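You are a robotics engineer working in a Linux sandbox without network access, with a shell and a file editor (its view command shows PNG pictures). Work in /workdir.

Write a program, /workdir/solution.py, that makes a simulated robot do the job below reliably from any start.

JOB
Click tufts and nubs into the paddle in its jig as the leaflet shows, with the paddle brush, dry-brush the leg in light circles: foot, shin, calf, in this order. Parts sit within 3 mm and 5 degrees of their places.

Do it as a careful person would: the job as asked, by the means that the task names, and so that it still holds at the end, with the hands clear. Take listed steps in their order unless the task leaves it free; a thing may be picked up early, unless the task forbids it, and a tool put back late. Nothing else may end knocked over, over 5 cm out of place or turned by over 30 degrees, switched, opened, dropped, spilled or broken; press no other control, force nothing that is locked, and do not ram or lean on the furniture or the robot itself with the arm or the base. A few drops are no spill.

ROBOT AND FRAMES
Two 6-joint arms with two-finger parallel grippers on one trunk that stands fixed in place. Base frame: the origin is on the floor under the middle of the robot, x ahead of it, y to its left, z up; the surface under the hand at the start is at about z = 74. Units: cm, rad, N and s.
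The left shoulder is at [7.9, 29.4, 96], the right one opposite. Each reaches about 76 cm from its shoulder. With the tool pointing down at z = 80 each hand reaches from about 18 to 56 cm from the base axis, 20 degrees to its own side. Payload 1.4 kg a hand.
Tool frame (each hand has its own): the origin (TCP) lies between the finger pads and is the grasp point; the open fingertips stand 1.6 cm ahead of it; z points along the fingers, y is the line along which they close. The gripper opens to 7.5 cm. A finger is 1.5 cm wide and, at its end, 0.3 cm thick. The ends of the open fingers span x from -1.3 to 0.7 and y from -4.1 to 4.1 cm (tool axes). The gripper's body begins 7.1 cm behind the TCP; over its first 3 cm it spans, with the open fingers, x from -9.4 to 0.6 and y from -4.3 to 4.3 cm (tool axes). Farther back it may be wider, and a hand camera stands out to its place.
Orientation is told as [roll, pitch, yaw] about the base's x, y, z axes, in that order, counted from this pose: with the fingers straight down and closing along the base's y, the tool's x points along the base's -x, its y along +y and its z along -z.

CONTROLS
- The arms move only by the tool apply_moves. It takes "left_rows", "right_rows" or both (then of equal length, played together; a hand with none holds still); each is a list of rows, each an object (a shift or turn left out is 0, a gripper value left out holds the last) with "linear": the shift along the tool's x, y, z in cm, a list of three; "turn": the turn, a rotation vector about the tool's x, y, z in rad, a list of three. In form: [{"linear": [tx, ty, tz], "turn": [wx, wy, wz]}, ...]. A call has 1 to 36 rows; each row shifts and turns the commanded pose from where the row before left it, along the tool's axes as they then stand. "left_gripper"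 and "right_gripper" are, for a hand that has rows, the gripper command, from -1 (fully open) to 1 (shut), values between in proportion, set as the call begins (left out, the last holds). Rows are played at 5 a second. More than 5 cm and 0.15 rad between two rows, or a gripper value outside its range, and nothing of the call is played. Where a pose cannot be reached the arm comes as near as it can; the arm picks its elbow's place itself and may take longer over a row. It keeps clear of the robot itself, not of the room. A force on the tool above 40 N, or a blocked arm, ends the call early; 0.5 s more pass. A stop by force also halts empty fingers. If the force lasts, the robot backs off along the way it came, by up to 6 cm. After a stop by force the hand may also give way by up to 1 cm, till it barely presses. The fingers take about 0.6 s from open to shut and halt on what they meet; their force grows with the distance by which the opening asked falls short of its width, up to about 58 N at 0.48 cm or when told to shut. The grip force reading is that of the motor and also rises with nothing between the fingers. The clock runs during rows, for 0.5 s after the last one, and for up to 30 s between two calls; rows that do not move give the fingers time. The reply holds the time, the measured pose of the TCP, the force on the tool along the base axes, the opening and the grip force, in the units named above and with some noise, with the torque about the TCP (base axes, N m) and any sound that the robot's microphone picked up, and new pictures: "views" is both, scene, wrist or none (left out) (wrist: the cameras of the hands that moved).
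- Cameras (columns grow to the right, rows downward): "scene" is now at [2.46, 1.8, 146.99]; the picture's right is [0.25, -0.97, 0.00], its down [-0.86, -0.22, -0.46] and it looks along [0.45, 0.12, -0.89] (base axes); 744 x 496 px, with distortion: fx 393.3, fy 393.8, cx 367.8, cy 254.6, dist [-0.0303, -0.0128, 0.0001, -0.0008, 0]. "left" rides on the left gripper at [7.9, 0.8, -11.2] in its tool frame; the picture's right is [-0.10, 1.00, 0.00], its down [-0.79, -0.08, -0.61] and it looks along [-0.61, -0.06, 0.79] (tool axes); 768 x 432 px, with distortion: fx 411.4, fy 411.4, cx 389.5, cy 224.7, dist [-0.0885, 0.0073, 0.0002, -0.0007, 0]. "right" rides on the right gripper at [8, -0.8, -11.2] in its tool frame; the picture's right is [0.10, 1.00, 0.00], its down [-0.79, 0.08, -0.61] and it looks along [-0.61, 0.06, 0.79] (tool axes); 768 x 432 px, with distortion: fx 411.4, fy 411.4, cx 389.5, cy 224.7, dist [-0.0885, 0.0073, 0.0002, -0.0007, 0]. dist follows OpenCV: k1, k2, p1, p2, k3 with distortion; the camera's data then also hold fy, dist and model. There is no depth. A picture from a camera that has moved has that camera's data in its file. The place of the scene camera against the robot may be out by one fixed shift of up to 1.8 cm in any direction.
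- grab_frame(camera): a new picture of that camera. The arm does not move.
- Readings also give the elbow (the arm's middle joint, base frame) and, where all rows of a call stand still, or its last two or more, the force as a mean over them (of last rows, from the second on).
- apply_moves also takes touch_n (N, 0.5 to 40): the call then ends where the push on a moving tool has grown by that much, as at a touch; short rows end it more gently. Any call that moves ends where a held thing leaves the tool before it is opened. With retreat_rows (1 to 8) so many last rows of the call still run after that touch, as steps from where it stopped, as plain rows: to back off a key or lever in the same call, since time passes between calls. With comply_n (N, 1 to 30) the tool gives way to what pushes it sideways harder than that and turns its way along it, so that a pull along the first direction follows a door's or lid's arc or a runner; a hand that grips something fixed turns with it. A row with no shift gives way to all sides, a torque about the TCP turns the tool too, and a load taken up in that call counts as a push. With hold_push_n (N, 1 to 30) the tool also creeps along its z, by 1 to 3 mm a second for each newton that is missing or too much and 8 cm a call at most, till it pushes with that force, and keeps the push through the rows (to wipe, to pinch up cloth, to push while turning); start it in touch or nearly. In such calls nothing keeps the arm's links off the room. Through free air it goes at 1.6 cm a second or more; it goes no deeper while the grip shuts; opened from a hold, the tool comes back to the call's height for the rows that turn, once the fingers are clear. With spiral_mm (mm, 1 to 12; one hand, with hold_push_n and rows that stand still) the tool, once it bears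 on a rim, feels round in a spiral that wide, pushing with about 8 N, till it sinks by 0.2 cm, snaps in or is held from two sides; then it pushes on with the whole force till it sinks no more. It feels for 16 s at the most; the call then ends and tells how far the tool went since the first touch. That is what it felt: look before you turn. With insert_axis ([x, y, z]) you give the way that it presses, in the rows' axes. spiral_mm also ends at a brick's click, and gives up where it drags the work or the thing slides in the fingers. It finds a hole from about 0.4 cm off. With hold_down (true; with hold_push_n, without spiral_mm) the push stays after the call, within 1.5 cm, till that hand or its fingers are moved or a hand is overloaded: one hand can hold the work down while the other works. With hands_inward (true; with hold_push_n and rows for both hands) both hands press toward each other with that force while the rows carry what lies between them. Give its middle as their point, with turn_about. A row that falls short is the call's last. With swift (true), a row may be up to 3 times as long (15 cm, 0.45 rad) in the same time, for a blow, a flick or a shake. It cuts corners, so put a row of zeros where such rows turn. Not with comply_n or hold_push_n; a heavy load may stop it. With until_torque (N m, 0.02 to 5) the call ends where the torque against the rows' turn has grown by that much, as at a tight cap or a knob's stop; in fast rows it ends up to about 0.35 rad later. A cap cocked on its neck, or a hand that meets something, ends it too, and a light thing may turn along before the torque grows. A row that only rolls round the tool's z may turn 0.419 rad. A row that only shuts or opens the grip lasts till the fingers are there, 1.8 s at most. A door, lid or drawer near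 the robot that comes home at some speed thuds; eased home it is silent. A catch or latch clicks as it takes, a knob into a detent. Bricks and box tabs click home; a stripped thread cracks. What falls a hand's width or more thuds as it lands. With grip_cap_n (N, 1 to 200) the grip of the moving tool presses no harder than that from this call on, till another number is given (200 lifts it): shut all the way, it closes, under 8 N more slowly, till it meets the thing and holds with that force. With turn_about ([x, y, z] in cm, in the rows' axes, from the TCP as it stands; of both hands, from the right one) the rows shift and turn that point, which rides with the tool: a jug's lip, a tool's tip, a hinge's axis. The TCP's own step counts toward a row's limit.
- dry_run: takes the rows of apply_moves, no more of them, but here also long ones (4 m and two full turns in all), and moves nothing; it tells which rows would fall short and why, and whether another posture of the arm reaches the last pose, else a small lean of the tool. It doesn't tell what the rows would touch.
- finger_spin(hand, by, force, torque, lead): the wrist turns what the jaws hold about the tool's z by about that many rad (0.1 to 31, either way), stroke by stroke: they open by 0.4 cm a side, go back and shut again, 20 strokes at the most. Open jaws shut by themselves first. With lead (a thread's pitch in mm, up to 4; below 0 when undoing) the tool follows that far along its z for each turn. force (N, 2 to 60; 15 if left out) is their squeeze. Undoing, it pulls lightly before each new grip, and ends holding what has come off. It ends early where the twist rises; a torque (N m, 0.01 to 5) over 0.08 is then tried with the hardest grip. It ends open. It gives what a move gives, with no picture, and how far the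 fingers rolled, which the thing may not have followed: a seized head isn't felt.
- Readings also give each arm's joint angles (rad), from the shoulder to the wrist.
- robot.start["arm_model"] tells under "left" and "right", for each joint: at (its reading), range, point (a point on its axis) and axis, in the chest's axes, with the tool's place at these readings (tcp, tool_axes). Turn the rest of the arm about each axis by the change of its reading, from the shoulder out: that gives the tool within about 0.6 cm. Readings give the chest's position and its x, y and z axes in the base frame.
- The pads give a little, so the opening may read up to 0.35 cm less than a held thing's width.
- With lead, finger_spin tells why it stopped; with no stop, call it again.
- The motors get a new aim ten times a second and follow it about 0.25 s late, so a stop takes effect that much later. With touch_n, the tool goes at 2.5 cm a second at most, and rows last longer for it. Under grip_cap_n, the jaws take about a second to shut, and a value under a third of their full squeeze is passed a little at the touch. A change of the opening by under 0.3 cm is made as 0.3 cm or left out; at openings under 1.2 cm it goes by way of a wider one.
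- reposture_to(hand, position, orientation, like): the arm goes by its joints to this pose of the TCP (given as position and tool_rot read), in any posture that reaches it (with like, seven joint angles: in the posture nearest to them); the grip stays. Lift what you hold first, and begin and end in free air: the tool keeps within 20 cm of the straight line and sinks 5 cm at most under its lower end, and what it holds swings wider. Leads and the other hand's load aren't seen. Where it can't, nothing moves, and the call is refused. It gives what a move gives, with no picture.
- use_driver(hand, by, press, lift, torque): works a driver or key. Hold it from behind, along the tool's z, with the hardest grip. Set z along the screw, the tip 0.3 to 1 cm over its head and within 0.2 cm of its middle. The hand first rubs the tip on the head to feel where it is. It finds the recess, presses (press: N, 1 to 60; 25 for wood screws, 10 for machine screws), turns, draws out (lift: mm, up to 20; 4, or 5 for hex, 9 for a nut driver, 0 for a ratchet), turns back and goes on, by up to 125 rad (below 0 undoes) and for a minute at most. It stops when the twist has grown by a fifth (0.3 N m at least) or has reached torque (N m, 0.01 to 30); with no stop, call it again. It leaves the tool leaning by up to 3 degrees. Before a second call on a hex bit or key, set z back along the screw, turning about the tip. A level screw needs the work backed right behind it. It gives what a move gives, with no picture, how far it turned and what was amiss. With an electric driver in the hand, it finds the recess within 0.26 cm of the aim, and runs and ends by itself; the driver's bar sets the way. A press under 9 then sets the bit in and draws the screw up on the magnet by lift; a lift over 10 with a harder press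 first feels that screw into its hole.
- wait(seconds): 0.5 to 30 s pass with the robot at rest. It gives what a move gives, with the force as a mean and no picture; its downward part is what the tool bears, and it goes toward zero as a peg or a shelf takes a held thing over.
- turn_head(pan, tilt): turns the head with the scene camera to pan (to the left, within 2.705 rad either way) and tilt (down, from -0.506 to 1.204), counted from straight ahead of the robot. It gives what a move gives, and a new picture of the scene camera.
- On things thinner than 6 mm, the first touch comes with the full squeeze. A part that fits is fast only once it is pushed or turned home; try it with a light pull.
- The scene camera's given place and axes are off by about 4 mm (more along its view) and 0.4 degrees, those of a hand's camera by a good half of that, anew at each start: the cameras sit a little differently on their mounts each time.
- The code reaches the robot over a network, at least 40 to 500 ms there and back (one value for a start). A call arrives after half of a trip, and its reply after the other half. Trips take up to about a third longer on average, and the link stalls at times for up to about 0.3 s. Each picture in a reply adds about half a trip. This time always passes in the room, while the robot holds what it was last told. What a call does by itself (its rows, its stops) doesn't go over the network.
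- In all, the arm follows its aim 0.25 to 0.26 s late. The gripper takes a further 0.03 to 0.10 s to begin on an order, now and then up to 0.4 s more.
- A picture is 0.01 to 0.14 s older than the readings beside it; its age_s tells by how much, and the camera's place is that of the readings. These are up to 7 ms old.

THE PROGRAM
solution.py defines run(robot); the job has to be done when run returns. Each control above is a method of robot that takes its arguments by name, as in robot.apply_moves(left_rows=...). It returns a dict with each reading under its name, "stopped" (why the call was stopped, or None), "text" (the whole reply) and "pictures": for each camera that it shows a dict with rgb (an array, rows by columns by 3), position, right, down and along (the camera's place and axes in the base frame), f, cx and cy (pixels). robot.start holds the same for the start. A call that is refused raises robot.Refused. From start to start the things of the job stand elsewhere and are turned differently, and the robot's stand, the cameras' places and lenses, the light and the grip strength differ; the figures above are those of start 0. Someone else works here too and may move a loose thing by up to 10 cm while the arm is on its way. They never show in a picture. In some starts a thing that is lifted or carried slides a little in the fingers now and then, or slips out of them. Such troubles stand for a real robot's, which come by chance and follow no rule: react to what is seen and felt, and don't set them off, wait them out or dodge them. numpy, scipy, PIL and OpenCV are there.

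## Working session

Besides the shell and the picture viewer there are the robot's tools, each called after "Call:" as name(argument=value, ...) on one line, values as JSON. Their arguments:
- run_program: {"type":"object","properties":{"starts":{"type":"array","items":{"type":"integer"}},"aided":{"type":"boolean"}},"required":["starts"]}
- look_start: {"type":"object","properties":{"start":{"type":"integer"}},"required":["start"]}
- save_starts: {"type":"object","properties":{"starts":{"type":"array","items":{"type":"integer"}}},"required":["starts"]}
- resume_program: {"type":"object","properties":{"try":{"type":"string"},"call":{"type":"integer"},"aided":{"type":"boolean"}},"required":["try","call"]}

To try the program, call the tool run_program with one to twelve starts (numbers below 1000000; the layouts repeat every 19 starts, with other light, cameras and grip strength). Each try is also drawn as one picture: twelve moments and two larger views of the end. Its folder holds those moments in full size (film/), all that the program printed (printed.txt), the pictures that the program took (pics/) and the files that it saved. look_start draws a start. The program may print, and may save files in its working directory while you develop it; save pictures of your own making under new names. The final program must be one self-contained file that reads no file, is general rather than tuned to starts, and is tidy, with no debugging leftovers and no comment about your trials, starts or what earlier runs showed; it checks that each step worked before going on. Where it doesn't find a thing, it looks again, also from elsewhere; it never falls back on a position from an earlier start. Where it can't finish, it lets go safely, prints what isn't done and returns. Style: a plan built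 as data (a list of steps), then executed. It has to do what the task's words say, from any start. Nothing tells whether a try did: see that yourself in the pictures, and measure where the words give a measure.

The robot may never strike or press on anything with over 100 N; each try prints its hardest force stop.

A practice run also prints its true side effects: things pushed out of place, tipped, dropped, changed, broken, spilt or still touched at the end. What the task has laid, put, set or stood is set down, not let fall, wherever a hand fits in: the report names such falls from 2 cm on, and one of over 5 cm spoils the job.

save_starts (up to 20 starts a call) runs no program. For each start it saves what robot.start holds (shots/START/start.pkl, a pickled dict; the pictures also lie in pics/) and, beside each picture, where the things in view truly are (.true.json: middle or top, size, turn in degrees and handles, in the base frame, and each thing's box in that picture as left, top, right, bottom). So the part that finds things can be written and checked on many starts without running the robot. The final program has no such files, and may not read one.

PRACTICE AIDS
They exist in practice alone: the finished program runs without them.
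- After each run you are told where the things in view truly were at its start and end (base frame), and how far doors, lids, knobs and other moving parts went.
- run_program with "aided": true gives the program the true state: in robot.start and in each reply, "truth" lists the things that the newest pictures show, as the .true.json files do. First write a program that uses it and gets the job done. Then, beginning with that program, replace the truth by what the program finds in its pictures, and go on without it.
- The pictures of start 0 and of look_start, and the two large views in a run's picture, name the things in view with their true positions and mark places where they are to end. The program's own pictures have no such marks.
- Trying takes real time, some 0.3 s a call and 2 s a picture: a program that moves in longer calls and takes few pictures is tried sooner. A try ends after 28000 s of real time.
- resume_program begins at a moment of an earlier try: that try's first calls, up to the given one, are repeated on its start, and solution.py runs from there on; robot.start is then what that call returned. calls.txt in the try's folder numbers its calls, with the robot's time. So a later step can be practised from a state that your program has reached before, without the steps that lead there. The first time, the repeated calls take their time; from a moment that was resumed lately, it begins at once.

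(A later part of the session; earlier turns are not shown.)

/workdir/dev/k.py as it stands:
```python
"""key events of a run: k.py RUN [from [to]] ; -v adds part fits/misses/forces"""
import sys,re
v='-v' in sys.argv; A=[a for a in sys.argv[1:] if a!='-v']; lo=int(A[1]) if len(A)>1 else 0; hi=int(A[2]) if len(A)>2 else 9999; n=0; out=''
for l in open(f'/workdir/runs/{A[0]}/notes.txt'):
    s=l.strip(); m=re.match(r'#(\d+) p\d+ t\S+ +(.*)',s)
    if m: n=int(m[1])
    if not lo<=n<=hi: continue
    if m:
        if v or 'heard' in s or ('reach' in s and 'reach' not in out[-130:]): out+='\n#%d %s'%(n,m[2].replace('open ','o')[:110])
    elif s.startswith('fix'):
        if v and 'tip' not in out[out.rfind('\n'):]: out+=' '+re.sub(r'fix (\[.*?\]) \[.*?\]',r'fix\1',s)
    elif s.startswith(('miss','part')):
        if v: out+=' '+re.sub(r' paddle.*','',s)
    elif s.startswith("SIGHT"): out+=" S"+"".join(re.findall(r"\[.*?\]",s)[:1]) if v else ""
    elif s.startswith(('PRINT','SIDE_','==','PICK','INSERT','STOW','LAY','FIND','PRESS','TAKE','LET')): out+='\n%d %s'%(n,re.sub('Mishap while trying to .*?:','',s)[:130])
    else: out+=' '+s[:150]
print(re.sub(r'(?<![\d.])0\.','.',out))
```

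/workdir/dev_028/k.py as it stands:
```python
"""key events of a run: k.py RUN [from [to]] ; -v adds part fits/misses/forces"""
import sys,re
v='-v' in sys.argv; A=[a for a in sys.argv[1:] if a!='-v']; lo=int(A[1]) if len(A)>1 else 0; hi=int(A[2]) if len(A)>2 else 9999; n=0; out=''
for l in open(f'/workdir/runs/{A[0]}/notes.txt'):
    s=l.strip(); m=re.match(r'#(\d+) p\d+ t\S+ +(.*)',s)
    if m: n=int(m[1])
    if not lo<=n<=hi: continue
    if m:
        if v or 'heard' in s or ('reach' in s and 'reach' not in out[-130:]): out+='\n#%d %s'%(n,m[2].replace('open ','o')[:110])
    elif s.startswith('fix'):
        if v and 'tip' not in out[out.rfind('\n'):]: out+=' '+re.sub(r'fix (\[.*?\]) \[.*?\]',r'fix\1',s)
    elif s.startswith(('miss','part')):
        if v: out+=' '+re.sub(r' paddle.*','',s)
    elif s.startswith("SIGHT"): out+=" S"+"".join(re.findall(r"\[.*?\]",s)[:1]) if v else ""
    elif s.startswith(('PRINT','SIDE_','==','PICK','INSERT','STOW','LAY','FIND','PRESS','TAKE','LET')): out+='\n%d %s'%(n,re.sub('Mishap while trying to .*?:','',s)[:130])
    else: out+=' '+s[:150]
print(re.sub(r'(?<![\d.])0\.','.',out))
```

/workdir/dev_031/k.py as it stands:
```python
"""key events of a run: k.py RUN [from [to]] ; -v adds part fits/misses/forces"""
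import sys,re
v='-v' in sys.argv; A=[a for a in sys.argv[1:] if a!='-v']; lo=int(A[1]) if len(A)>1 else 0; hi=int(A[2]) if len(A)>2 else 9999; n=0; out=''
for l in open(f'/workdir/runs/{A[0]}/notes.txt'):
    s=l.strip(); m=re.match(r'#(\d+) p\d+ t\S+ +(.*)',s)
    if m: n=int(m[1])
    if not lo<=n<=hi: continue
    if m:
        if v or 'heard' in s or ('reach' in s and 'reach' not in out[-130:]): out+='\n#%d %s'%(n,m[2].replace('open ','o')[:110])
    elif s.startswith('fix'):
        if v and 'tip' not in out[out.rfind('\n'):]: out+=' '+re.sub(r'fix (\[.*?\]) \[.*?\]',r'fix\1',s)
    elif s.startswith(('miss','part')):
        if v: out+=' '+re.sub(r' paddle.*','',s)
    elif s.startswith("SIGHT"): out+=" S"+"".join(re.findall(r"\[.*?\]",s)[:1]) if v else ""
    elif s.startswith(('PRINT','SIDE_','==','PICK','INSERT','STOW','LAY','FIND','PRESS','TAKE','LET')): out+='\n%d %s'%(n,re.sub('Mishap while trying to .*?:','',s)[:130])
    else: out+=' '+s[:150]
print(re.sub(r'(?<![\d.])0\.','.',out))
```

Call:
run_program(starts=[200,201,202,203,204,205,206,207,208,209,210,217], aided=true)

```text
start 200: the program ran to its end; ended at 612 s after 245 calls; force stops 0; side effects: none; picture: runs/032_start200/film.png
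truly, at the start (base frame, cm): massage nub middle [42.0, -17.2, 77.2], turned -90.0 degrees; massage nub middle [49.5, -22.7, 77.2], turned -90.0 degrees; massage nub middle [57.0, -6.2, 77.2], turned -90.0 degrees; pale bristle tuft middle [42.0, -6.2, 77.5], turned -90.0 degrees; dark bristle tuft middle [49.5, -11.7, 77.5], turned -90.0 degrees; pale bristle tuft middle [57.0, -22.7, 77.5], turned -90.0 degrees; dark bristle tuft middle [42.0, -22.7, 77.5], turned -90.0 degrees; pale bristle tuft middle [49.5, -17.2, 77.5], turned -90.0 degrees; dark bristle tuft middle [57.0, -17.2, 77.5], turned -90.0 degrees; pale bristle tuft middle [57.0, -11.7, 77.5], turned -90.0 degrees; dark bristle tuft middle [42.0, -11.7, 77.5], turned -90.0 degrees; pale bristle tuft middle [49.5, -6.2, 77.5], turned -90.0 degrees; paddle brush middle [49.3, 5.3, 77.4], turned -90.0 degrees; practice leg middle [49.5, 34.3, 77.3], turned -90.0 degrees; brush work board middle [49.5, 13.8, 75.7], turned -90.0 degrees; purple face cloth middle [40.2, -46.6, 76.8], its own corners [[42.5, -35.3, 74.3], [46.1, -47.0, 74.5], [36.8, -58.0, 74.3], [46.6, -44.8, 78.6]], 21% lying open
truly, at the end (base frame, cm): pale bristle tuft middle [42.5, 0.0, 78.1], turned -113.0 degrees; dark bristle tuft middle [43.9, 1.7, 78.6], turned -100.0 degrees; pale bristle tuft middle [50.7, 1.6, 78.4], turned -112.0 degrees; dark bristle tuft middle [48.5, 2.3, 78.7], turned -104.0 degrees; pale bristle tuft middle [46.1, 2.4, 78.7], turned -125.0 degrees; paddle brush middle [54.4, -0.6, 79.5], turned -91.0 degrees; practice leg middle [49.5, 34.3, 77.3], turned -90.0 degrees; purple face cloth middle [40.2, -46.6, 76.8], its own corners [[42.5, -35.3, 74.3], [46.1, -47.0, 74.5], [36.8, -58.0, 74.3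], [46.6, -44.8, 78.6]], 21% lying open; rose soap pack middle [37.5, -69.5, 75.4], turned -87.0 degrees; hair oil box middle [46.5, -70.5, 75.7], turned -94.0 degrees; foot cream pot middle [37.0, -80.8, 75.9], turned -80.0 degrees; blue sleep shorts middle [65.7, -49.4, 77.2], its own corners (two of the hem, then the upper outer ends) [[70.5, -53.4, 74.1], [68.5, -42.4, 74.1], [70.8, -40.7, 76.6], [74.8, -53.7, 74.5]], the middle of its top edge [66.5, -40.9, 78.5], 19% lying open
Mishap while trying to hold: the brush lies so that the hand can't take it.
Mishap while trying to hold: the brush lies so that the hand can't take it.
Mishap while trying to hold: the brush lies so that the hand can't take it.
Mishap while trying to hold: the brush lies so that the hand can't take it.
Not done: hold; drop; hold; brush the foot; brush the shin; brush the calf; turn the bristles up; put the brush back; make sure that all parts are still in; take the hands away.

start 201: the program ran to its end; ended at 591 s after 251 calls; force stops 0; side effects: none; picture: runs/032_start201/film.png
truly, at the start (base frame, cm): massage nub middle [32.0, -7.2, 77.2], turned -90.0 degrees; massage nub middle [39.5, -12.7, 77.2], turned -90.0 degrees; massage nub middle [47.0, 3.8, 77.2], turned -90.0 degrees; pale bristle tuft middle [32.0, 3.8, 77.5], turned -90.0 degrees; dark bristle tuft middle [39.5, -1.7, 77.5], turned -90.0 degrees; pale bristle tuft middle [47.0, -12.7, 77.5], turned -90.0 degrees; dark bristle tuft middle [32.0, -12.7, 77.5], turned -90.0 degrees; pale bristle tuft middle [39.5, -7.2, 77.5], turned -90.0 degrees; dark bristle tuft middle [47.0, -7.2, 77.5], turned -90.0 degrees; pale bristle tuft middle [47.0, -1.7, 77.5], turned -90.0 degrees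; dark bristle tuft middle [32.0, -1.7, 77.5], turned -90.0 degrees; pale bristle tuft middle [39.5, 3.8, 77.5], turned -90.0 degrees; paddle brush middle [39.3, 15.3, 77.4], turned -90.0 degrees; practice leg middle [39.5, 44.3, 77.3], turned -90.0 degrees; brush work board middle [39.5, 23.8, 75.7], turned -90.0 degrees; purple face cloth middle [30.3, -36.5, 76.8], its own corners [[32.5, -25.3, 74.3], [36.1, -37.0, 74.5], [26.8, -48.0, 74.3], [36.6, -34.8, 78.6]], 21% lying open
truly, at the end (base frame, cm): pale bristle tuft middle [50.3, 8.1, 78.6], turned -163.0 degrees; dark bristle tuft middle [52.4, 8.4, 78.0], turned -152.0 degrees; dark bristle tuft middle [52.4, 2.0, 77.9], turned -157.0 degrees; dark bristle tuft middle [49.9, 5.9, 78.7], turned -96.0 degrees; pale bristle tuft middle [50.8, 3.7, 78.4], turned 177.0 degrees; paddle brush middle [58.5, -0.7, 77.8], turned -136.0 degrees; practice leg middle [39.5, 44.3, 77.3], turned -90.0 degrees; purple face cloth middle [30.3, -36.5, 76.8], its own corners [[32.5, -25.3, 74.3], [36.1, -37.0, 74.5], [26.8, -48.0, 74.3], [36.6, -34.8, 78.6]], 21% lying open; rose soap pack middle [27.5, -59.5, 75.4], turned -87.0 degrees; hair oil box middle [36.5, -60.5, 75.7], turned -94.0 degrees; shipping label middle [49.0, -63.5, 81.5], turned -90.0 degrees; foot cream pot middle [27.0, -70.8, 75.9], turned -80.0 degrees; blue sleep shorts middle [55.7, -39.4, 77.2], its own corners (two of the hem, then the upper outer ends) [[60.6, -43.4, 74.1], [58.6, -32.4, 74.1], [60.9, -30.7, 76.6], [64.9, -43.7, 74.5]], the middle of its top edge [56.5, -30.9, 78.5], 19% lying open; brush work board middle [39.5, 23.8, 75.7], turned -90.0 degrees; clay mask tin middle [36.5, -71.5, 75.4], turned -105.0 degrees; label feeder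 middle [51.6, -63.5, 77.7], turned -90.0 degrees
Mishap while trying to hold: the brush lies so that the hand can't take it.
Mishap while trying to hold: the brush lies so that the hand can't take it.
Mishap while trying to hold: the brush lies so that the hand can't take it.
Mishap while trying to hold: the brush lies so that the hand can't take it.
Not done: hold; brush the foot; brush the shin; brush the calf; turn the bristles up; put the brush back; make sure that all parts are still in; take the hands away.

start 202: the program ran to its end; ended at 801 s after 307 calls; force stops 0; side effects: none; picture: runs/032_start202/film.png
truly, at the start (base frame, cm): massage nub middle [32.0, -7.2, 77.2], turned -90.0 degrees; massage nub middle [39.5, -12.7, 77.2], turned -90.0 degrees; massage nub middle [47.0, 3.8, 77.2], turned -90.0 degrees; pale bristle tuft middle [32.0, 3.8, 77.5], turned -90.0 degrees; dark bristle tuft middle [39.5, -1.7, 77.5], turned -90.0 degrees; pale bristle tuft middle [47.0, -12.7, 77.5], turned -90.0 degrees; dark bristle tuft middle [32.0, -12.7, 77.5], turned -90.0 degrees; pale bristle tuft middle [39.5, -7.2, 77.5], turned -90.0 degrees; dark bristle tuft middle [47.0, -7.2, 77.5], turned -90.0 degrees; pale bristle tuft middle [47.0, -1.7, 77.5], turned -90.0 degrees; dark bristle tuft middle [32.0, -1.7, 77.5], turned -90.0 degrees; pale bristle tuft middle [39.5, 3.8, 77.5], turned -90.0 degrees; paddle brush middle [39.3, 15.3, 77.4], turned -90.0 degrees; practice leg middle [34.5, 43.7, 77.3], turned -85.0 degrees; purple face cloth middle [30.2, -36.6, 76.8], its own corners [[32.5, -25.3, 74.3], [36.1, -37.0, 74.5], [26.8, -48.0, 74.3], [36.6, -34.8, 78.6]], 21% lying open; brush work board middle [39.5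, 23.8, 75.7], turned -90.0 degrees
truly, at the end (base frame, cm): pale bristle tuft middle [37.9, 10.4, 81.5], turned -111.0 degrees; dark bristle tuft middle [43.2, 13.9, 82.6], turned -96.0 degrees; pale bristle tuft middle [44.7, 15.2, 81.3], turned -128.0 degrees; dark bristle tuft middle [39.4, 11.1, 82.9], turned 28.0 degrees; pale bristle tuft middle [41.4, 12.5, 83.1], turned -129.0 degrees; paddle brush middle [46.1, 18.8, 79.2], turned -2.0 degrees; practice leg middle [34.5, 43.7, 77.3], turned -85.0 degrees; purple face cloth middle [30.2, -36.6, 76.8], its own corners [[32.5, -25.3, 74.3], [36.1, -37.0, 74.5], [26.8, -48.0, 74.3], [36.6, -34.8, 78.6]], 21% lying open; rose soap pack middle [27.5, -59.5, 75.4], turned -87.0 degrees; hair oil box middle [36.5, -60.5, 75.7], turned -94.0 degrees; shipping label middle [49.0, -63.5, 81.5], turned -90.0 degrees; foot cream pot middle [27.0, -70.8, 75.9], turned -80.0 degrees; blue sleep shorts middle [55.7, -39.4, 77.2], its own corners (two of the hem, then the upper outer ends) [[60.5, -43.4, 74.1], [58.5, -32.4, 74.1], [60.8, -30.7, 76.6], [64.8, -43.7, 74.5]], the middle of its top edge [56.5, -30.9, 78.5], 19% lying open; clay mask tin middle [36.5, -71.5, 75.4], turned -105.0 degrees; brush work board middle [39.5, 23.8, 75.7], turned -90.0 degrees; label feeder middle [51.6, -63.5, 77.7], turned -90.0 degrees
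Mishap while trying to hold: the head camera doesn't find what it looks for.
Mishap while trying to hold: the head camera doesn't find what it looks for.
Mishap while trying to hold: the head camera doesn't find what it looks for.
Mishap while trying to hold: the head camera doesn't find what it looks for.
Not done: hold; brush the foot; brush the shin; brush the calf; turn the bristles up; put the brush back; make sure that all parts are still in; take the hands away.

start 203: the program ran to its end; ended at 712 s after 304 calls; force stops 0; side effects: none; picture: runs/032_start203/film.png
truly, at the start (base frame, cm): massage nub middle [32.0, -7.2, 77.2], turned -90.0 degrees; massage nub middle [39.5, -12.7, 77.2], turned -90.0 degrees; massage nub middle [47.0, 3.8, 77.2], turned -90.0 degrees; pale bristle tuft middle [32.0, 3.8, 77.5], turned -90.0 degrees; dark bristle tuft middle [39.5, -1.7, 77.5], turned -90.0 degrees; pale bristle tuft middle [47.0, -12.7, 77.5], turned -90.0 degrees; dark bristle tuft middle [32.0, -12.7, 77.5], turned -90.0 degrees; pale bristle tuft middle [39.5, -7.2, 77.5], turned -90.0 degrees; dark bristle tuft middle [47.0, -7.2, 77.5], turned -90.0 degrees; pale bristle tuft middle [47.0, -1.7, 77.5], turned -90.0 degrees; dark bristle tuft middle [32.0, -1.7, 77.5], turned -90.0 degrees; pale bristle tuft middle [39.5, 3.8, 77.5], turned -90.0 degrees; paddle brush middle [39.3, 15.3, 77.4], turned -90.0 degrees; practice leg middle [39.5, 44.3, 77.3], turned -90.0 degrees; purple face cloth middle [30.2, -36.6, 76.8], its own corners [[32.5, -25.3, 74.3], [36.1, -37.0, 74.5], [26.8, -48.0, 74.3], [36.6, -34.8, 78.6]], 21% lying open; brush work board middle [39.5, 23.8, 75.7], turned -90.0 degrees
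truly, at the end (base frame, cm): massage nub middle [48.6, 15.0, 78.8], turned -54.0 degrees; massage nub middle [44.2, 15.0, 78.8], turned -39.0 degrees; massage nub middle [46.4, 15.0, 78.8], turned -63.0 degrees; pale bristle tuft middle [51.3, 15.0, 79.1], turned -63.0 degrees; dark bristle tuft middle [45.3, 12.5, 79.1], turned -69.0 degrees; pale bristle tuft middle [43.0, 16.7, 79.1], turned -63.0 degrees; dark bristle tuft middle [49.9, 16.9, 79.1], turned -75.0 degrees; pale bristle tuft middle [47.6, 17.6, 79.1], turned -59.0 degrees; dark bristle tuft middle [45.2, 17.5, 79.1], turned -79.0 degrees; pale bristle tuft middle [43.0, 13.3, 79.1], turned -40.0 degrees; dark bristle tuft middle [49.9, 13.2, 79.1], turned -133.0 degrees; pale bristle tuft middle [47.6, 12.5, 79.1], turned -45.0 degrees; paddle brush middle [39.3, 15.0, 77.4], turned -90.0 degrees; practice leg middle [39.5, 44.3, 77.3], turned -90.0 degrees; purple face cloth middle [30.2, -36.6, 76.8], its own corners [[32.5, -25.3, 74.3], [36.1, -37.0, 74.5], [26.8, -48.0, 74.3], [36.6, -34.8, 78.6]], 21% lying open; rose soap pack middle [27.5, -59.5, 75.4], turned -87.0 degrees
Done.

start 204: the program ran to its end; ended at 873 s after 328 calls; force stops 0; side effects: none; picture: runs/032_start204/film.png
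truly, at the start (base frame, cm): massage nub middle [32.0, -2.2, 77.2], turned -90.0 degrees; massage nub middle [39.5, -7.7, 77.2], turned -90.0 degrees; massage nub middle [47.0, 8.8, 77.2], turned -90.0 degrees; pale bristle tuft middle [32.0, 8.8, 77.5], turned -90.0 degrees; dark bristle tuft middle [39.5, 3.3, 77.5], turned -90.0 degrees; pale bristle tuft middle [47.0, -7.7, 77.5], turned -90.0 degrees; dark bristle tuft middle [32.0, -7.7, 77.5], turned -90.0 degrees; pale bristle tuft middle [39.5, -2.2, 77.5], turned -90.0 degrees; dark bristle tuft middle [47.0, -2.2, 77.5], turned -90.0 degrees; pale bristle tuft middle [47.0, 3.3, 77.5], turned -90.0 degrees; dark bristle tuft middle [32.0, 3.3, 77.5], turned -90.0 degrees; pale bristle tuft middle [39.5, 8.8, 77.5], turned -90.0 degrees; paddle brush middle [39.3, 20.3, 77.4], turned -90.0 degrees; practice leg middle [39.5, 49.3, 77.3], turned -90.0 degrees; purple face cloth middle [30.2, -31.6, 76.8], its own corners [[32.5, -20.3, 74.3], [36.1, -32.0, 74.5], [26.8, -43.0, 74.3], [36.6, -29.8, 78.6]], 21% lying open; brush work board middle [39.5, 28.8, 75.7], turned -90.0 degrees
truly, at the end (base frame, cm): pale bristle tuft middle [41.1, 10.6, 81.6], turned -131.0 degrees; dark bristle tuft middle [47.2, 12.8, 82.5], turned -82.0 degrees; pale bristle tuft middle [48.9, 13.6, 81.1], turned -148.0 degrees; dark bristle tuft middle [42.8, 11.1, 83.0], turned -158.0 degrees; pale bristle tuft middle [45.0, 11.9, 83.1], turned -144.0 degrees; paddle brush middle [51.1, 16.6, 78.7], turned -4.0 degrees; practice leg middle [39.5, 49.3, 77.3], turned -90.0 degrees; rose soap pack middle [27.5, -54.5, 75.4], turned -87.0 degrees; purple face cloth middle [30.2, -31.6, 76.8], its own corners [[32.5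, -20.3, 74.3], [36.1, -32.0, 74.5], [26.8, -43.0, 74.3], [36.6, -29.8, 78.6]], 21% lying open; hair oil box middle [36.5, -55.5, 75.7], turned -94.0 degrees; foot cream pot middle [27.0, -65.8, 75.9], turned -80.0 degrees; shipping label middle [49.0, -58.5, 81.5], turned -90.0 degrees; brush work board middle [39.5, 28.8, 75.7], turned -90.0 degrees; clay mask tin middle [36.5, -66.5, 75.4], turned -105.0 degrees; label feeder middle [51.6, -58.5, 77.7], turned -90.0 degrees; blue sleep shorts middle [55.7, -34.4, 77.2], its own corners (two of the hem, then the upper outer ends) [[60.5, -38.4, 74.1], [58.5, -27.4, 74.1], [60.8, -25.7, 76.6], [64.8, -38.7, 74.5]], the middle of its top edge [56.5, -25.9, 78.5], 19% lying open
Mishap while trying to hold: the head camera doesn't find what it looks for.
Mishap while trying to hold: the head camera doesn't find what it looks for.
Mishap while trying to hold: the head camera doesn't find what it looks for.
Mishap while trying to hold: the head camera doesn't find what it looks for.
Not done: hold; brush the foot; brush the shin; brush the calf; turn the bristles up; put the brush back; make sure that all parts are still in; take the hands away.

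start 205: the program ran to its end; ended at 782 s after 292 calls; force stops 0; side effects: none; picture: runs/032_start205/film.png
truly, at the start (base frame, cm): massage nub middle [37.0, -7.2, 77.2], turned -90.0 degrees; massage nub middle [44.5, -12.7, 77.2], turned -90.0 degrees; massage nub middle [52.0, 3.8, 77.2], turned -90.0 degrees; pale bristle tuft middle [37.0, 3.8, 77.5], turned -90.0 degrees; dark bristle tuft middle [44.5, -1.7, 77.5], turned -90.0 degrees; pale bristle tuft middle [52.0, -12.7, 77.5], turned -90.0 degrees; dark bristle tuft middle [37.0, -12.7, 77.5], turned -90.0 degrees; pale bristle tuft middle [44.5, -7.2, 77.5], turned -90.0 degrees; dark bristle tuft middle [52.0, -7.2, 77.5], turned -90.0 degrees; pale bristle tuft middle [52.0, -1.7, 77.5], turned -90.0 degrees; dark bristle tuft middle [37.0, -1.7, 77.5], turned -90.0 degrees; pale bristle tuft middle [44.5, 3.8, 77.5], turned -90.0 degrees; paddle brush middle [44.3, 15.3, 77.4], turned -90.0 degrees; practice leg middle [44.5, 44.3, 77.3], turned -90.0 degrees; brush work board middle [44.5, 23.8, 75.7], turned -90.0 degrees; purple face cloth middle [35.2, -36.6, 76.8], its own corners [[37.5, -25.3, 74.3], [41.1, -37.0, 74.5], [31.8, -48.0, 74.3], [41.6, -34.8, 78.6]], 21% lying open
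truly, at the end (base frame, cm): pale bristle tuft middle [40.4, 8.5, 79.4], turned -138.0 degrees; dark bristle tuft middle [43.1, 13.7, 82.2], turned -142.0 degrees; pale bristle tuft middle [44.5, 15.6, 81.6], turned -129.0 degrees; dark bristle tuft middle [40.8, 9.7, 81.3], turned -124.0 degrees; pale bristle tuft middle [41.9, 11.7, 82.1], turned -131.0 degrees; paddle brush middle [45.3, 19.5, 79.9], turned 171.0 degrees; practice leg middle [44.5, 44.3, 77.3], turned -90.0 degrees; purple face cloth middle [35.2, -36.6, 76.8], its own corners [[37.5, -25.3, 74.3], [41.1, -37.0, 74.5], [31.8, -48.0, 74.3], [41.6, -34.8, 78.6]], 21% lying open; rose soap pack middle [32.5, -59.5, 75.4], turned -87.0 degrees; hair oil box middle [41.5, -60.5, 75.7], turned -94.0 degrees; foot cream pot middle [32.0, -70.8, 75.9], turned -80.0 degrees; brush work board middle [44.5, 23.8, 75.7], turned -90.0 degrees; shipping label middle [54.0, -63.5, 81.5], turned -90.0 degrees; clay mask tin middle [41.5, -71.5, 75.4], turned -105.0 degrees; blue sleep shorts middle [60.7, -39.4, 77.2], its own corners (two of the hem, then the upper outer ends) [[65.5, -43.4, 74.1], [63.5, -32.4, 74.1], [65.8, -30.7, 76.6], [69.8, -43.7, 74.5]], the middle of its top edge [61.5, -30.9, 78.5], 19% lying open; label feeder middle [56.6, -63.5, 77.7], turned -90.0 degrees
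Mishap while trying to hold: the head camera doesn't find what it looks for.
Mishap while trying to hold: the head camera doesn't find what it looks for.
Mishap while trying to hold: the head camera doesn't find what it looks for.
Mishap while trying to hold: the head camera doesn't find what it looks for.
Not done: hold; brush the foot; brush the shin; brush the calf; turn the bristles up; put the brush back; make sure that all parts are still in; take the hands away.

start 206: the program ran to its end; ended at 800 s after 319 calls; force stops 0; side effects: none; picture: runs/032_start206/film.png
truly, at the start (base frame, cm): massage nub middle [42.0, -2.2, 77.2], turned -90.0 degrees; massage nub middle [49.5, -7.7, 77.2], turned -90.0 degrees; massage nub middle [57.0, 8.8, 77.2], turned -90.0 degrees; pale bristle tuft middle [42.0, 8.8, 77.5], turned -90.0 degrees; dark bristle tuft middle [49.5, 3.3, 77.5], turned -90.0 degrees; pale bristle tuft middle [57.0, -7.7, 77.5], turned -90.0 degrees; dark bristle tuft middle [42.0, -7.7, 77.5], turned -90.0 degrees; pale bristle tuft middle [49.5, -2.2, 77.5], turned -90.0 degrees; dark bristle tuft middle [57.0, -2.2, 77.5], turned -90.0 degrees; pale bristle tuft middle [57.0, 3.3, 77.5], turned -90.0 degrees; dark bristle tuft middle [42.0, 3.3, 77.5], turned -90.0 degrees; pale bristle tuft middle [49.5, 8.8, 77.5], turned -90.0 degrees; paddle brush middle [49.3, 20.3, 77.4], turned -90.0 degrees; practice leg middle [49.5, 49.3, 77.3], turned -90.0 degrees; purple face cloth middle [40.2, -31.6, 76.8], its own corners [[42.5, -20.3, 74.3], [46.1, -32.0, 74.5], [36.8, -43.0, 74.3], [46.6, -29.8, 78.6]], 21% lying open; rose soap pack middle [37.5, -54.5, 75.4], turned -87.0 degrees
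truly, at the end (base frame, cm): massage nub middle [56.5, 20.1, 78.8], turned -52.0 degrees; massage nub middle [54.3, 20.1, 78.8], turned -53.0 degrees; massage nub middle [58.7, 20.1, 78.8], turned -78.0 degrees; pale bristle tuft middle [53.2, 18.3, 79.1], turned -49.0 degrees; dark bristle tuft middle [55.4, 22.6, 79.1], turned -37.0 degrees; pale bristle tuft middle [57.8, 22.6, 79.1], turned -53.0 degrees; dark bristle tuft middle [60.0, 21.9, 79.1], turned -66.0 degrees; pale bristle tuft middle [57.8, 17.6, 79.1], turned -45.0 degrees; dark bristle tuft middle [60.1, 18.3, 79.1], turned -19.0 degrees; pale bristle tuft middle [61.4, 20.1, 79.1], turned -72.0 degrees; dark bristle tuft middle [55.4, 17.6, 79.1], turned -73.0 degrees; pale bristle tuft middle [53.2, 21.8, 79.1], turned -78.0 degrees; paddle brush middle [49.5, 20.0, 77.4], turned -89.0 degrees; practice leg middle [49.5, 49.3, 77.3], turned -90.0 degrees; rose soap pack middle [37.5, -54.5, 75.4], turned -87.0 degrees; purple face cloth middle [40.2, -31.6, 76.8], its own corners [[42.5, -20.3, 74.3], [46.1, -32.0, 74.5], [36.8, -43.0, 74.3], [46.6, -29.8, 78.6]], 21% lying open
Done.

start 207: the program ran to its end; ended at 1001 s after 335 calls; force stops 0; side effects: none; picture: runs/032_start207/film.png
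truly, at the start (base frame, cm): massage nub middle [37.0, -12.2, 77.2], turned -90.0 degrees; massage nub middle [44.5, -17.7, 77.2], turned -90.0 degrees; massage nub middle [52.0, -1.2, 77.2], turned -90.0 degrees; pale bristle tuft middle [37.0, -1.2, 77.5], turned -90.0 degrees; dark bristle tuft middle [44.5, -6.7, 77.5], turned -90.0 degrees; pale bristle tuft middle [52.0, -17.7, 77.5], turned -90.0 degrees; dark bristle tuft middle [37.0, -17.7, 77.5], turned -90.0 degrees; pale bristle tuft middle [44.5, -12.2, 77.5], turned -90.0 degrees; dark bristle tuft middle [52.0, -12.2, 77.5], turned -90.0 degrees; pale bristle tuft middle [52.0, -6.7, 77.5], turned -90.0 degrees; dark bristle tuft middle [37.0, -6.7, 77.5], turned -90.0 degrees; pale bristle tuft middle [44.5, -1.2, 77.5], turned -90.0 degrees; paddle brush middle [44.3, 10.3, 77.4], turned -90.0 degrees; practice leg middle [41.1, 39.1, 77.3], turned -78.0 degrees; brush work board middle [44.5, 18.8, 75.7], turned -90.0 degrees; purple face cloth middle [35.3, -41.5, 76.8], its own corners [[37.5, -30.3, 74.3], [41.1, -42.0, 74.5], [31.8, -53.0, 74.3], [41.6, -39.8, 78.6]], 21% lying open
truly, at the end (base frame, cm): pale bristle tuft middle [39.7, 12.3, 81.5], turned -137.0 degrees; pale bristle tuft middle [43.4, 15.1, 81.0], turned -117.0 degrees; dark bristle tuft middle [37.8, 11.2, 80.7], turned -145.0 degrees; pale bristle tuft middle [36.6, 10.7, 78.8], turned -128.0 degrees; dark bristle tuft middle [41.7, 13.7, 81.7], turned -124.0 degrees; paddle brush middle [45.4, 18.9, 79.9], turned -74.0 degrees; practice leg middle [41.1, 39.1, 77.3], turned -78.0 degrees; purple face cloth middle [35.3, -41.5, 76.8], its own corners [[37.5, -30.3, 74.3], [41.1, -42.0, 74.5], [31.8, -53.0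, 74.3], [41.6, -39.8, 78.6]], 21% lying open; rose soap pack middle [32.5, -64.5, 75.4], turned -87.0 degrees; hair oil box middle [41.5, -65.5, 75.7], turned -94.0 degrees; foot cream pot middle [32.0, -75.8, 75.9], turned -80.0 degrees; blue sleep shorts middle [60.7, -44.4, 77.2], its own corners (two of the hem, then the upper outer ends) [[65.6, -48.4, 74.1], [63.6, -37.4, 74.1], [65.9, -35.7, 76.6], [69.9, -48.7, 74.5]], the middle of its top edge [61.5, -35.9, 78.5], 19% lying open; shipping label middle [54.0, -68.5, 81.5], turned -90.0 degrees; brush work board middle [44.5, 18.8, 75.7], turned -90.0 degrees; label feeder middle [56.6, -68.5, 77.7], turned -90.0 degrees
Mishap while trying to hold: the head camera doesn't find what it looks for.
Mishap while trying to hold: the head camera doesn't find what it looks for.
Mishap while trying to hold: the head camera doesn't find what it looks for.
Mishap while trying to hold: the head camera doesn't find what it looks for.
Not done: hold; brush the foot; brush the shin; brush the calf; turn the bristles up; put the brush back; make sure that all parts are still in; take the hands away.

start 208: the program ran to its end; ended at 857 s after 325 calls; force stops 0; side effects: none; picture: runs/032_start208/film.png
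truly, at the start (base frame, cm): massage nub middle [32.0, -7.2, 77.2], turned -90.0 degrees; massage nub middle [39.5, -12.7, 77.2], turned -90.0 degrees; massage nub middle [47.0, 3.8, 77.2], turned -90.0 degrees; pale bristle tuft middle [32.0, 3.8, 77.5], turned -90.0 degrees; dark bristle tuft middle [39.5, -1.7, 77.5], turned -90.0 degrees; pale bristle tuft middle [47.0, -12.7, 77.5], turned -90.0 degrees; dark bristle tuft middle [32.0, -12.7, 77.5], turned -90.0 degrees; pale bristle tuft middle [39.5, -7.2, 77.5], turned -90.0 degrees; dark bristle tuft middle [47.0, -7.2, 77.5], turned -90.0 degrees; pale bristle tuft middle [47.0, -1.7, 77.5], turned -90.0 degrees; dark bristle tuft middle [32.0, -1.7, 77.5], turned -90.0 degrees; pale bristle tuft middle [39.5, 3.8, 77.5], turned -90.0 degrees; paddle brush middle [39.3, 15.3, 77.4], turned -90.0 degrees; practice leg middle [39.5, 44.3, 77.3], turned -90.0 degrees; brush work board middle [39.5, 23.8, 75.7], turned -90.0 degrees; purple face cloth middle [30.3, -36.5, 76.8], its own corners [[32.5, -25.3, 74.3], [36.1, -37.0, 74.5], [26.8, -48.0, 74.3], [36.6, -34.8, 78.6]], 21% lying open
truly, at the end (base frame, cm): pale bristle tuft middle [38.2, 10.2, 81.3], turned -104.0 degrees; pale bristle tuft middle [44.0, 16.3, 81.4], turned 9.0 degrees; dark bristle tuft middle [42.8, 14.7, 82.6], turned -87.0 degrees; dark bristle tuft middle [39.6, 11.3, 82.9], turned 39.0 degrees; pale bristle tuft middle [41.2, 12.9, 83.1], turned -120.0 degrees; paddle brush middle [44.8, 20.1, 79.3], turned 6.0 degrees; practice leg middle [39.5, 44.3, 77.3], turned -90.0 degrees; purple face cloth middle [30.3, -36.5, 76.8], its own corners [[32.5, -25.3, 74.3], [36.1, -37.0, 74.5], [26.8, -48.0, 74.3], [36.6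, -34.8, 78.6]], 21% lying open; rose soap pack middle [27.5, -59.5, 75.4], turned -87.0 degrees; hair oil box middle [36.5, -60.5, 75.7], turned -94.0 degrees; shipping label middle [49.0, -63.5, 81.5], turned -90.0 degrees; foot cream pot middle [27.0, -70.8, 75.9], turned -80.0 degrees; brush work board middle [39.5, 23.8, 75.7], turned -90.0 degrees; blue sleep shorts middle [55.7, -39.4, 77.2], its own corners (two of the hem, then the upper outer ends) [[60.6, -43.4, 74.1], [58.6, -32.4, 74.1], [60.9, -30.7, 76.6], [64.9, -43.7, 74.5]], the middle of its top edge [56.5, -30.9, 78.5], 19% lying open; clay mask tin middle [36.5, -71.5, 75.4], turned -105.0 degrees; label feeder middle [51.6, -63.5, 77.7], turned -90.0 degrees
Mishap while trying to hold: the head camera doesn't find what it looks for.
Mishap while trying to hold: the head camera doesn't find what it looks for.
Mishap while trying to hold: the head camera doesn't find what it looks for.
Mishap while trying to hold: the head camera doesn't find what it looks for.
Not done: hold; brush the foot; brush the shin; brush the calf; turn the bristles up; put the brush back; make sure that all parts are still in; take the hands away.

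start 209: the program ran to its end; ended at 940 s after 360 calls; force stops 0; side effects: none; picture: runs/032_start209/film.png
truly, at the start (base frame, cm): massage nub middle [32.0, -7.2, 77.2], turned -90.0 degrees; massage nub middle [39.5, -12.7, 77.2], turned -90.0 degrees; massage nub middle [47.0, 3.8, 77.2], turned -90.0 degrees; pale bristle tuft middle [32.0, 3.8, 77.5], turned -90.0 degrees; dark bristle tuft middle [39.5, -1.7, 77.5], turned -90.0 degrees; pale bristle tuft middle [47.0, -12.7, 77.5], turned -90.0 degrees; dark bristle tuft middle [32.0, -12.7, 77.5], turned -90.0 degrees; pale bristle tuft middle [39.5, -7.2, 77.5], turned -90.0 degrees; dark bristle tuft middle [47.0, -7.2, 77.5], turned -90.0 degrees; pale bristle tuft middle [47.0, -1.7, 77.5], turned -90.0 degrees; dark bristle tuft middle [32.0, -1.7, 77.5], turned -90.0 degrees; pale bristle tuft middle [39.5, 3.8, 77.5], turned -90.0 degrees; paddle brush middle [39.3, 15.3, 77.4], turned -90.0 degrees; practice leg middle [39.5, 44.3, 77.3], turned -90.0 degrees; brush work board middle [39.5, 23.8, 75.7], turned -90.0 degrees; purple face cloth middle [30.2, -36.6, 76.8], its own corners [[32.5, -25.3, 74.3], [36.1, -37.0, 74.5], [26.8, -48.0, 74.3], [36.6, -34.8, 78.6]], 21% lying open
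truly, at the end (base frame, cm): massage nub middle [38.4, -9.0, 78.8], turned -110.0 degrees; massage nub middle [36.0, -5.4, 78.8], turned -95.0 degrees; massage nub middle [37.2, -7.2, 78.8], turned -112.0 degrees; pale bristle tuft middle [40.0, -11.3, 79.1], turned -119.0 degrees; dark bristle tuft middle [38.7, -4.9, 79.1], turned -140.0 degrees; pale bristle tuft middle [33.9, -5.4, 79.1], turned -104.0 degrees; dark bristle tuft middle [40.7, -9.1, 79.1], turned -131.0 degrees; pale bristle tuft middle [40.0, -6.9, 79.1], turned -114.0 degrees; dark bristle tuft middle [34.5, -7.7, 79.1], turned -126.0 degrees; pale bristle tuft middle [36.8, -3.5, 79.1], turned -120.0 degrees; dark bristle tuft middle [37.7, -11.2, 79.1], turned 173.0 degrees; pale bristle tuft middle [35.8, -9.7, 79.1], turned -101.0 degrees; paddle brush middle [33.3, -1.4, 77.4], turned -146.0 degrees; practice leg middle [39.5, 44.3, 77.3], turned -90.0 degrees; purple face cloth middle [30.2, -36.6, 76.8], its own corners [[32.5, -25.3, 74.3], [36.1, -37.0, 74.5], [26.8, -48.0, 74.3], [36.6, -34.8, 78.6]], 21% lying open; rose soap pack middle [27.5, -59.5, 75.4], turned -87.0 degrees
Mishap while trying to turn the bristles up: the left hand's camera doesn't find the brush.
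Mishap while trying to turn the bristles up: the left hand's camera doesn't find the brush.
Mishap while trying to turn the bristles up: the left hand's camera doesn't find the brush.
Mishap while trying to turn the bristles up: the left hand's camera doesn't find the brush.
Not done: turn the bristles up; put the brush back; make sure that all parts are still in; take the hands away.

start 210: the program ran to its end; ended at 659 s after 276 calls; force stops 0; side effects: none; picture: runs/032_start210/film.png
truly, at the start (base frame, cm): massage nub middle [42.0, -2.2, 77.2], turned -90.0 degrees; massage nub middle [49.5, -7.7, 77.2], turned -90.0 degrees; massage nub middle [57.0, 8.8, 77.2], turned -90.0 degrees; pale bristle tuft middle [42.0, 8.8, 77.5], turned -90.0 degrees; dark bristle tuft middle [49.5, 3.3, 77.5], turned -90.0 degrees; pale bristle tuft middle [57.0, -7.7, 77.5], turned -90.0 degrees; dark bristle tuft middle [42.0, -7.7, 77.5], turned -90.0 degrees; pale bristle tuft middle [49.5, -2.2, 77.5], turned -90.0 degrees; dark bristle tuft middle [57.0, -2.2, 77.5], turned -90.0 degrees; pale bristle tuft middle [57.0, 3.3, 77.5], turned -90.0 degrees; dark bristle tuft middle [42.0, 3.3, 77.5], turned -90.0 degrees; pale bristle tuft middle [49.5, 8.8, 77.5], turned -90.0 degrees; paddle brush middle [49.3, 20.3, 77.4], turned -90.0 degrees; practice leg middle [49.5, 49.3, 77.3], turned -90.0 degrees; purple face cloth middle [40.3, -31.5, 76.8], its own corners [[42.5, -20.3, 74.3], [46.1, -32.0, 74.5], [36.8, -42.9, 74.3], [46.6, -29.8, 78.6]], 21% lying open; rose soap pack middle [37.5, -54.5, 75.4], turned -87.0 degrees
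truly, at the end (base frame, cm): practice leg middle [49.5, 49.3, 77.3], turned -90.0 degrees; rose soap pack middle [37.5, -54.5, 75.4], turned -87.0 degrees; purple face cloth middle [40.3, -31.5, 76.8], its own corners [[42.5, -20.3, 74.3], [46.1, -32.0, 74.5], [36.8, -42.9, 74.3], [46.6, -29.8, 78.6]], 21% lying open; hair oil box middle [46.5, -55.5, 75.7], turned -94.0 degrees; foot cream pot middle [37.0, -65.8, 75.9], turned -80.0 degrees; clay mask tin middle [46.5, -66.5, 75.4], turned -105.0 degrees; brush work board middle [49.5, 28.8, 75.7], turned -90.0 degrees; shipping label middle [59.0, -58.5, 81.5], turned -90.0 degrees; label feeder middle [61.6, -58.5, 77.7], turned -90.0 degrees; blue sleep shorts middle [65.7, -34.4, 77.2], its own corners (two of the hem, then the upper outer ends) [[70.5, -38.4, 74.1], [68.6, -27.4, 74.1], [70.8, -25.7, 76.6], [74.9, -38.7, 74.5]], the middle of its top edge [66.5, -25.9, 78.5], 19% lying open
Mishap while trying to hold: the head camera doesn't find what it looks for.
Mishap while trying to hold: the head camera doesn't find what it looks for.
Mishap while trying to hold: the head camera doesn't find what it looks for.
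Mishap while trying to hold: the head camera doesn't find what it looks for.
Not done: hold; drop; hold; brush the foot; brush the shin; brush the calf; turn the bristles up; put the brush back; make sure that all parts are still in; take the hands away.

start 217: the program ran to its end; ended at 823 s after 279 calls; force stops 0; side effects: none; picture: runs/032_start217/film.png
truly, at the start (base frame, cm): massage nub middle [37.0, 2.8, 77.2], turned -90.0 degrees; massage nub middle [44.5, -2.7, 77.2], turned -90.0 degrees; massage nub middle [52.0, 13.8, 77.2], turned -90.0 degrees; pale bristle tuft middle [37.0, 13.8, 77.5], turned -90.0 degrees; dark bristle tuft middle [44.5, 8.3, 77.5], turned -90.0 degrees; pale bristle tuft middle [52.0, -2.7, 77.5], turned -90.0 degrees; dark bristle tuft middle [37.0, -2.7, 77.5], turned -90.0 degrees; pale bristle tuft middle [44.5, 2.8, 77.5], turned -90.0 degrees; dark bristle tuft middle [52.0, 2.8, 77.5], turned -90.0 degrees; pale bristle tuft middle [52.0, 8.3, 77.5], turned -90.0 degrees; dark bristle tuft middle [37.0, 8.3, 77.5], turned -90.0 degrees; pale bristle tuft middle [44.5, 13.8, 77.5], turned -90.0 degrees; paddle brush middle [44.3, 25.3, 77.4], turned -90.0 degrees; practice leg middle [44.5, 54.3, 77.3], turned -90.0 degrees; rose soap pack middle [32.5, -49.5, 75.4], turned -87.0 degrees; purple face cloth middle [35.3, -26.5, 76.8], its own corners [[37.5, -15.3, 74.3], [41.1, -27.0, 74.5], [31.8, -38.0, 74.3], [41.6, -24.8, 78.6]], 21% lying open
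truly, at the end (base frame, cm): pale bristle tuft middle [41.7, 9.8, 81.1], turned -86.0 degrees; dark bristle tuft middle [45.2, 15.0, 82.6], turned -25.0 degrees; pale bristle tuft middle [46.2, 16.9, 81.5], turned -105.0 degrees; dark bristle tuft middle [42.8, 11.1, 82.6], turned -118.0 degrees; pale bristle tuft middle [44.0, 13.0, 83.0], turned -96.0 degrees; paddle brush middle [46.2, 20.9, 79.6], turned 9.0 degrees; practice leg middle [44.5, 54.3, 77.3], turned -90.0 degrees; rose soap pack middle [32.5, -49.5, 75.4], turned -87.0 degrees; hair oil box middle [41.5, -50.5, 75.7], turned -94.0 degrees; foot cream pot middle [32.0, -60.8, 75.9], turned -80.0 degrees; purple face cloth middle [35.3, -26.5, 76.8], its own corners [[37.5, -15.3, 74.3], [41.1, -27.0, 74.5], [31.8, -38.0, 74.3], [41.6, -24.8, 78.6]], 21% lying open; clay mask tin middle [41.5, -61.5, 75.4], turned -105.0 degrees; brush work board middle [44.5, 33.8, 75.7], turned -90.0 degrees; shipping label middle [54.0, -53.5, 81.5], turned -90.0 degrees; label feeder middle [56.6, -53.5, 77.7], turned -90.0 degrees; brown carton left bottom flap middle [34.3, -77.5, 74.8], turned to 0.0 degrees (shut 90.0, open 0.0)
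truly, parts that move: brown carton left bottom flap turns from 90 (shut) to 0 (open) degrees: 0 at the start, 0 to 0 on the way, 0 at the end
Mishap while trying to hold: the head camera doesn't find what it looks for.
Mishap while trying to hold: the head camera doesn't find what it looks for.
Mishap while trying to hold: the head camera doesn't find what it looks for.
Mishap while trying to hold: the head camera doesn't find what it looks for.
Not done: hold; drop; hold; brush the foot; brush the shin; brush the calf; turn the bristles up; put the brush back; make sure that all parts are still in; take the hands away.
```

```bash
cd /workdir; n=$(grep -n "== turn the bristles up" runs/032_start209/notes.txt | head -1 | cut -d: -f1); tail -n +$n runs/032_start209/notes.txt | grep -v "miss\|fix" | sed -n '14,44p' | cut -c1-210
```

```text
      TRUTH [39.1, 8.9, 99.3] 102 [85.6, 113.0] dir [-0.29 -0.07 -0.95] mine [-7.25 -6.59 99.46] 101.8 [-0.31 -0.07 -0.95]
  #289 p155 t731.2  R2 open 1.52 F[-1.3, -2.2, -0.4] 
  #290 p155 t732.3  L1 open 4.70 F[-3.1, 1.4, -2.8] 
      GRIP [-0.16 0.27 0.00 -0.00 -0.00 -0.98]
  #291 p155 t735.0  L10 open 4.70 F[1.7, -1.9, 0.7] 
  #292 p155 t740.5  R24 open 1.47 F[0.2, 1.3, 0.3] 
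  #293 p156 t740.5 grab_frame 
      BRUSH False 0.42 [0.00 0.00 0.00 0.00 0.00 0.00]
      TRUTH [48.2, 5.7, 96.4] 17 [94.2, 98.7] dir [0.82 -0.57 -0.03] mine [-6.33 -7.10 97.92] 16.3 [0.82 -0.57 -0.04]
TAKE_OVER
  #294 p157 t742.7  L6 open 4.70 F[-2.9, 0.6, -2.6] 
      BRUSH False 0.28 [0.00 0.00 0.00 0.00 0.00 0.00]
      TRUTH [48.2, 5.7, 96.5] 17 [94.2, 98.7] dir [0.82 -0.57 -0.02] mine [-6.33 -7.10 97.92] 16.3 [0.82 -0.57 -0.04] 0.34 0.37 0.36 0.31 0.41 0.26 0.33 0.30 0.30 0.23 0.34 0.28 0.32
  #295 p158 t745.9  L5 open 4.70 F[-3.2, 1.1, -2.9] 
      BRUSH False 0.29 [0.00 0.00 0.00 0.00 0.00 0.00]
      TRUTH [48.2, 5.7, 96.5] 17 [94.2, 98.8] dir [0.83 -0.56 -0.04] mine [-6.33 -7.10 97.92] 16.3 [0.82 -0.57 -0.04] 0.29 0.30 0.28 0.25 0.25 0.29 0.35 0.22 0.22 0.21 0.28 0.29 0.16
  #296 p159 t748.5  L2 open 4.70 F[-2.2, 0.6, -2.5] 
      BRUSH False 0.29 [0.00 0.00 0.00 0.00 0.00 0.00]
      TRUTH [48.3, 5.7, 96.5] 17 [94.3, 98.8] dir [0.83 -0.55 -0.03] mine [-6.33 -7.10 97.92] 16.3 [0.82 -0.57 -0.04] 0.32 0.27 0.36 0.30 0.37 0.11 0.33 0.23 0.22 0.17 0.34 0.23 0.11
  #297 p160 t751.0  L2 open 4.70 F[-1.2, 0.5, -2.1] 
      BRUSH False 0.31 [0.00 0.00 0.00 0.00 0.00 0.00]
      TRUTH [48.3, 5.7, 96.5] 17 [94.3, 98.8] dir [0.83 -0.55 -0.03] mine [-6.33 -7.10 97.92] 16.3 [0.82 -0.57 -0.04] 0.29 0.33 0.31 0.26 0.31 0.09 0.31 0.23 0.20 0.21 0.30 0.27 0.17
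PRINT Mishap while trying to turn the bristles up: the left hand's camera doesn't find the brush.
RECOVER
  #298 p160 t753.7  L1 open 5.70 F[-3.7, 0.1, -2.7] 
  #299 p160 t755.4  L5 open 5.70 F[0.4, 0.1, -1.8] 
  #300 p160 t758.3  L11 open 5.70 F[0.1, -0.1, 0.0] 
  #301 p160 t764.0  R25 open 1.48 F[3.8, -1.3, 1.1] 
  #302 p161 t765.1 turn_head 
== turn the bristles up
  #303 p161 t769.0  L13 open 4.70 F[-1.2, 0.9, -2.1] 
```

```bash
cd /workdir; python3 - <<'E'
from PIL import Image; import glob, pickle
o=Image.new('RGB',(1350,810))
for i,s in enumerate((200,201,202,204,205,207,208,210,217)):
    f=sorted(glob.glob(f'/workdir/runs/032_start{s}/pics/*scene.png'))[-1]
    o.paste(Image.open(f).crop((60,110,560,410)).resize((450,270)),(450*(i%3),270*(i//3)))
o.save('/workdir/v/a.png')
E
```

```text
(no output)
```

View /workdir/v/a.png

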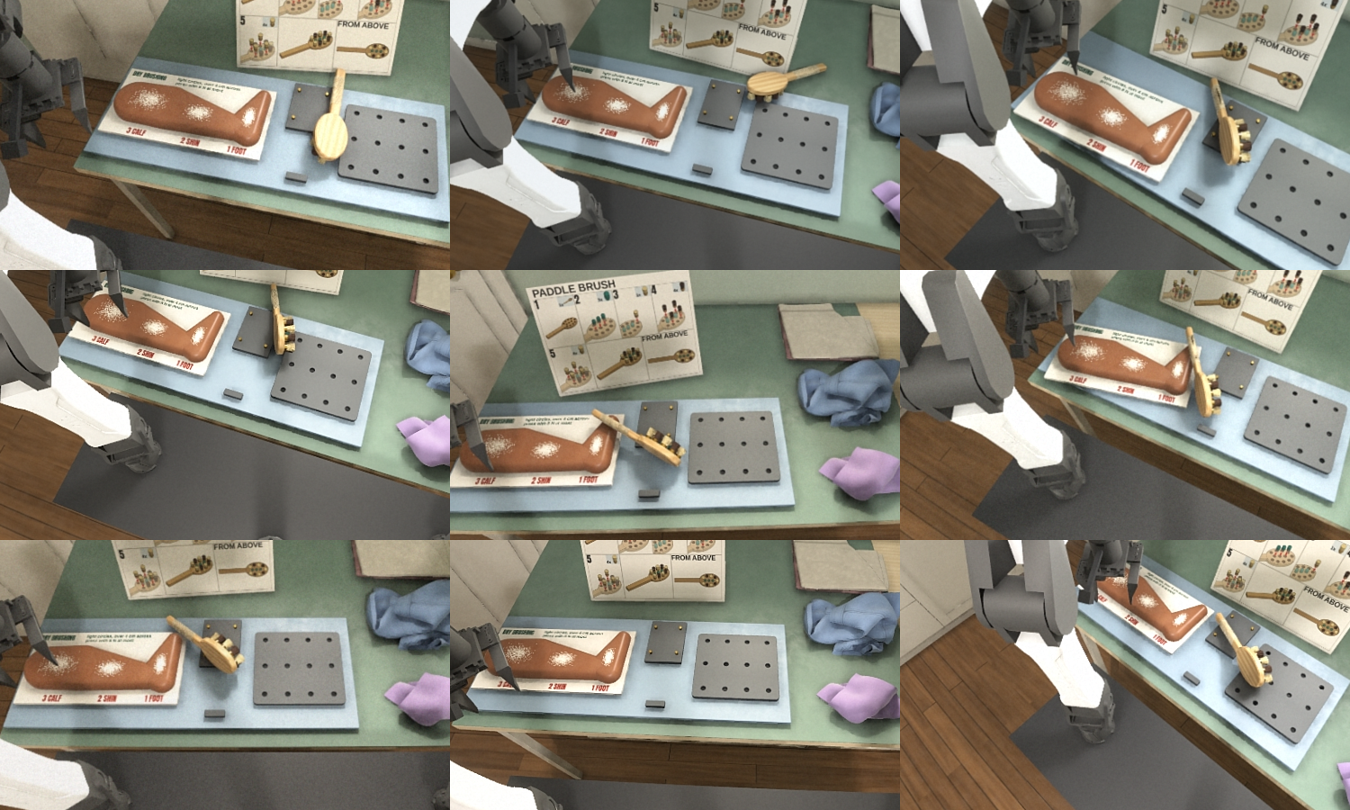

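```bash
cd /workdir; python3 dev/replay.py 2 0.85 full 032_start209:288,293,294,295 >/dev/null; python3 dev/k.py 032_start209 286 289 -v | cut -c1-300
```

```text
#286 R19 o4.71 F[-1.7, -2.6, .8] BRUSH True .79 [-.91 .00 -.48 -.52 -.65 -1.53] TRUTH [39.0, 8.9, 99.3] 102 [85.6, 113.0] dir [-.31 -.07 -.95] mine [-7.13 -6.46 99.39] 102.4 [-.33 -.10 -.94] miss [3.33 5.20 -.09]
#287 R6 o4.71 F[-2.4, -2.7, -.1] BRUSH True .77 [-.05 -.12 -.08 1.82 -.59 1.16] TRUTH [39.1, 8.9, 99.3] 102 [85.6, 113.0] dir [-.29 -.07 -.95] mine [-7.18 -6.46 99.45] 101.3 [-.31 -.09 -.95] miss [-.07 -.09 -.63]
#288 R3 o4.71 F[-1.0, -2.2, .1] BRUSH True .77 [.04 -.20 .04 -.52 .31 1.16] TRUTH [39.1, 8.9, 99.3] 102 [85.6, 113.0] dir [-.29 -.07 -.95] mine [-7.25 -6.59 99.46] 101.8 [-.31 -.07 -.95] miss [-.18 -.21 -.09] TRUTH [39.1, 8.9, 99.3] 102 [85.6, 113.0] dir [-.29 -.07 -.95] mine [-7.25 -6.59 99.46] 101
#289 R2 o1.52 F[-1.3, -2.2, -.4]
```

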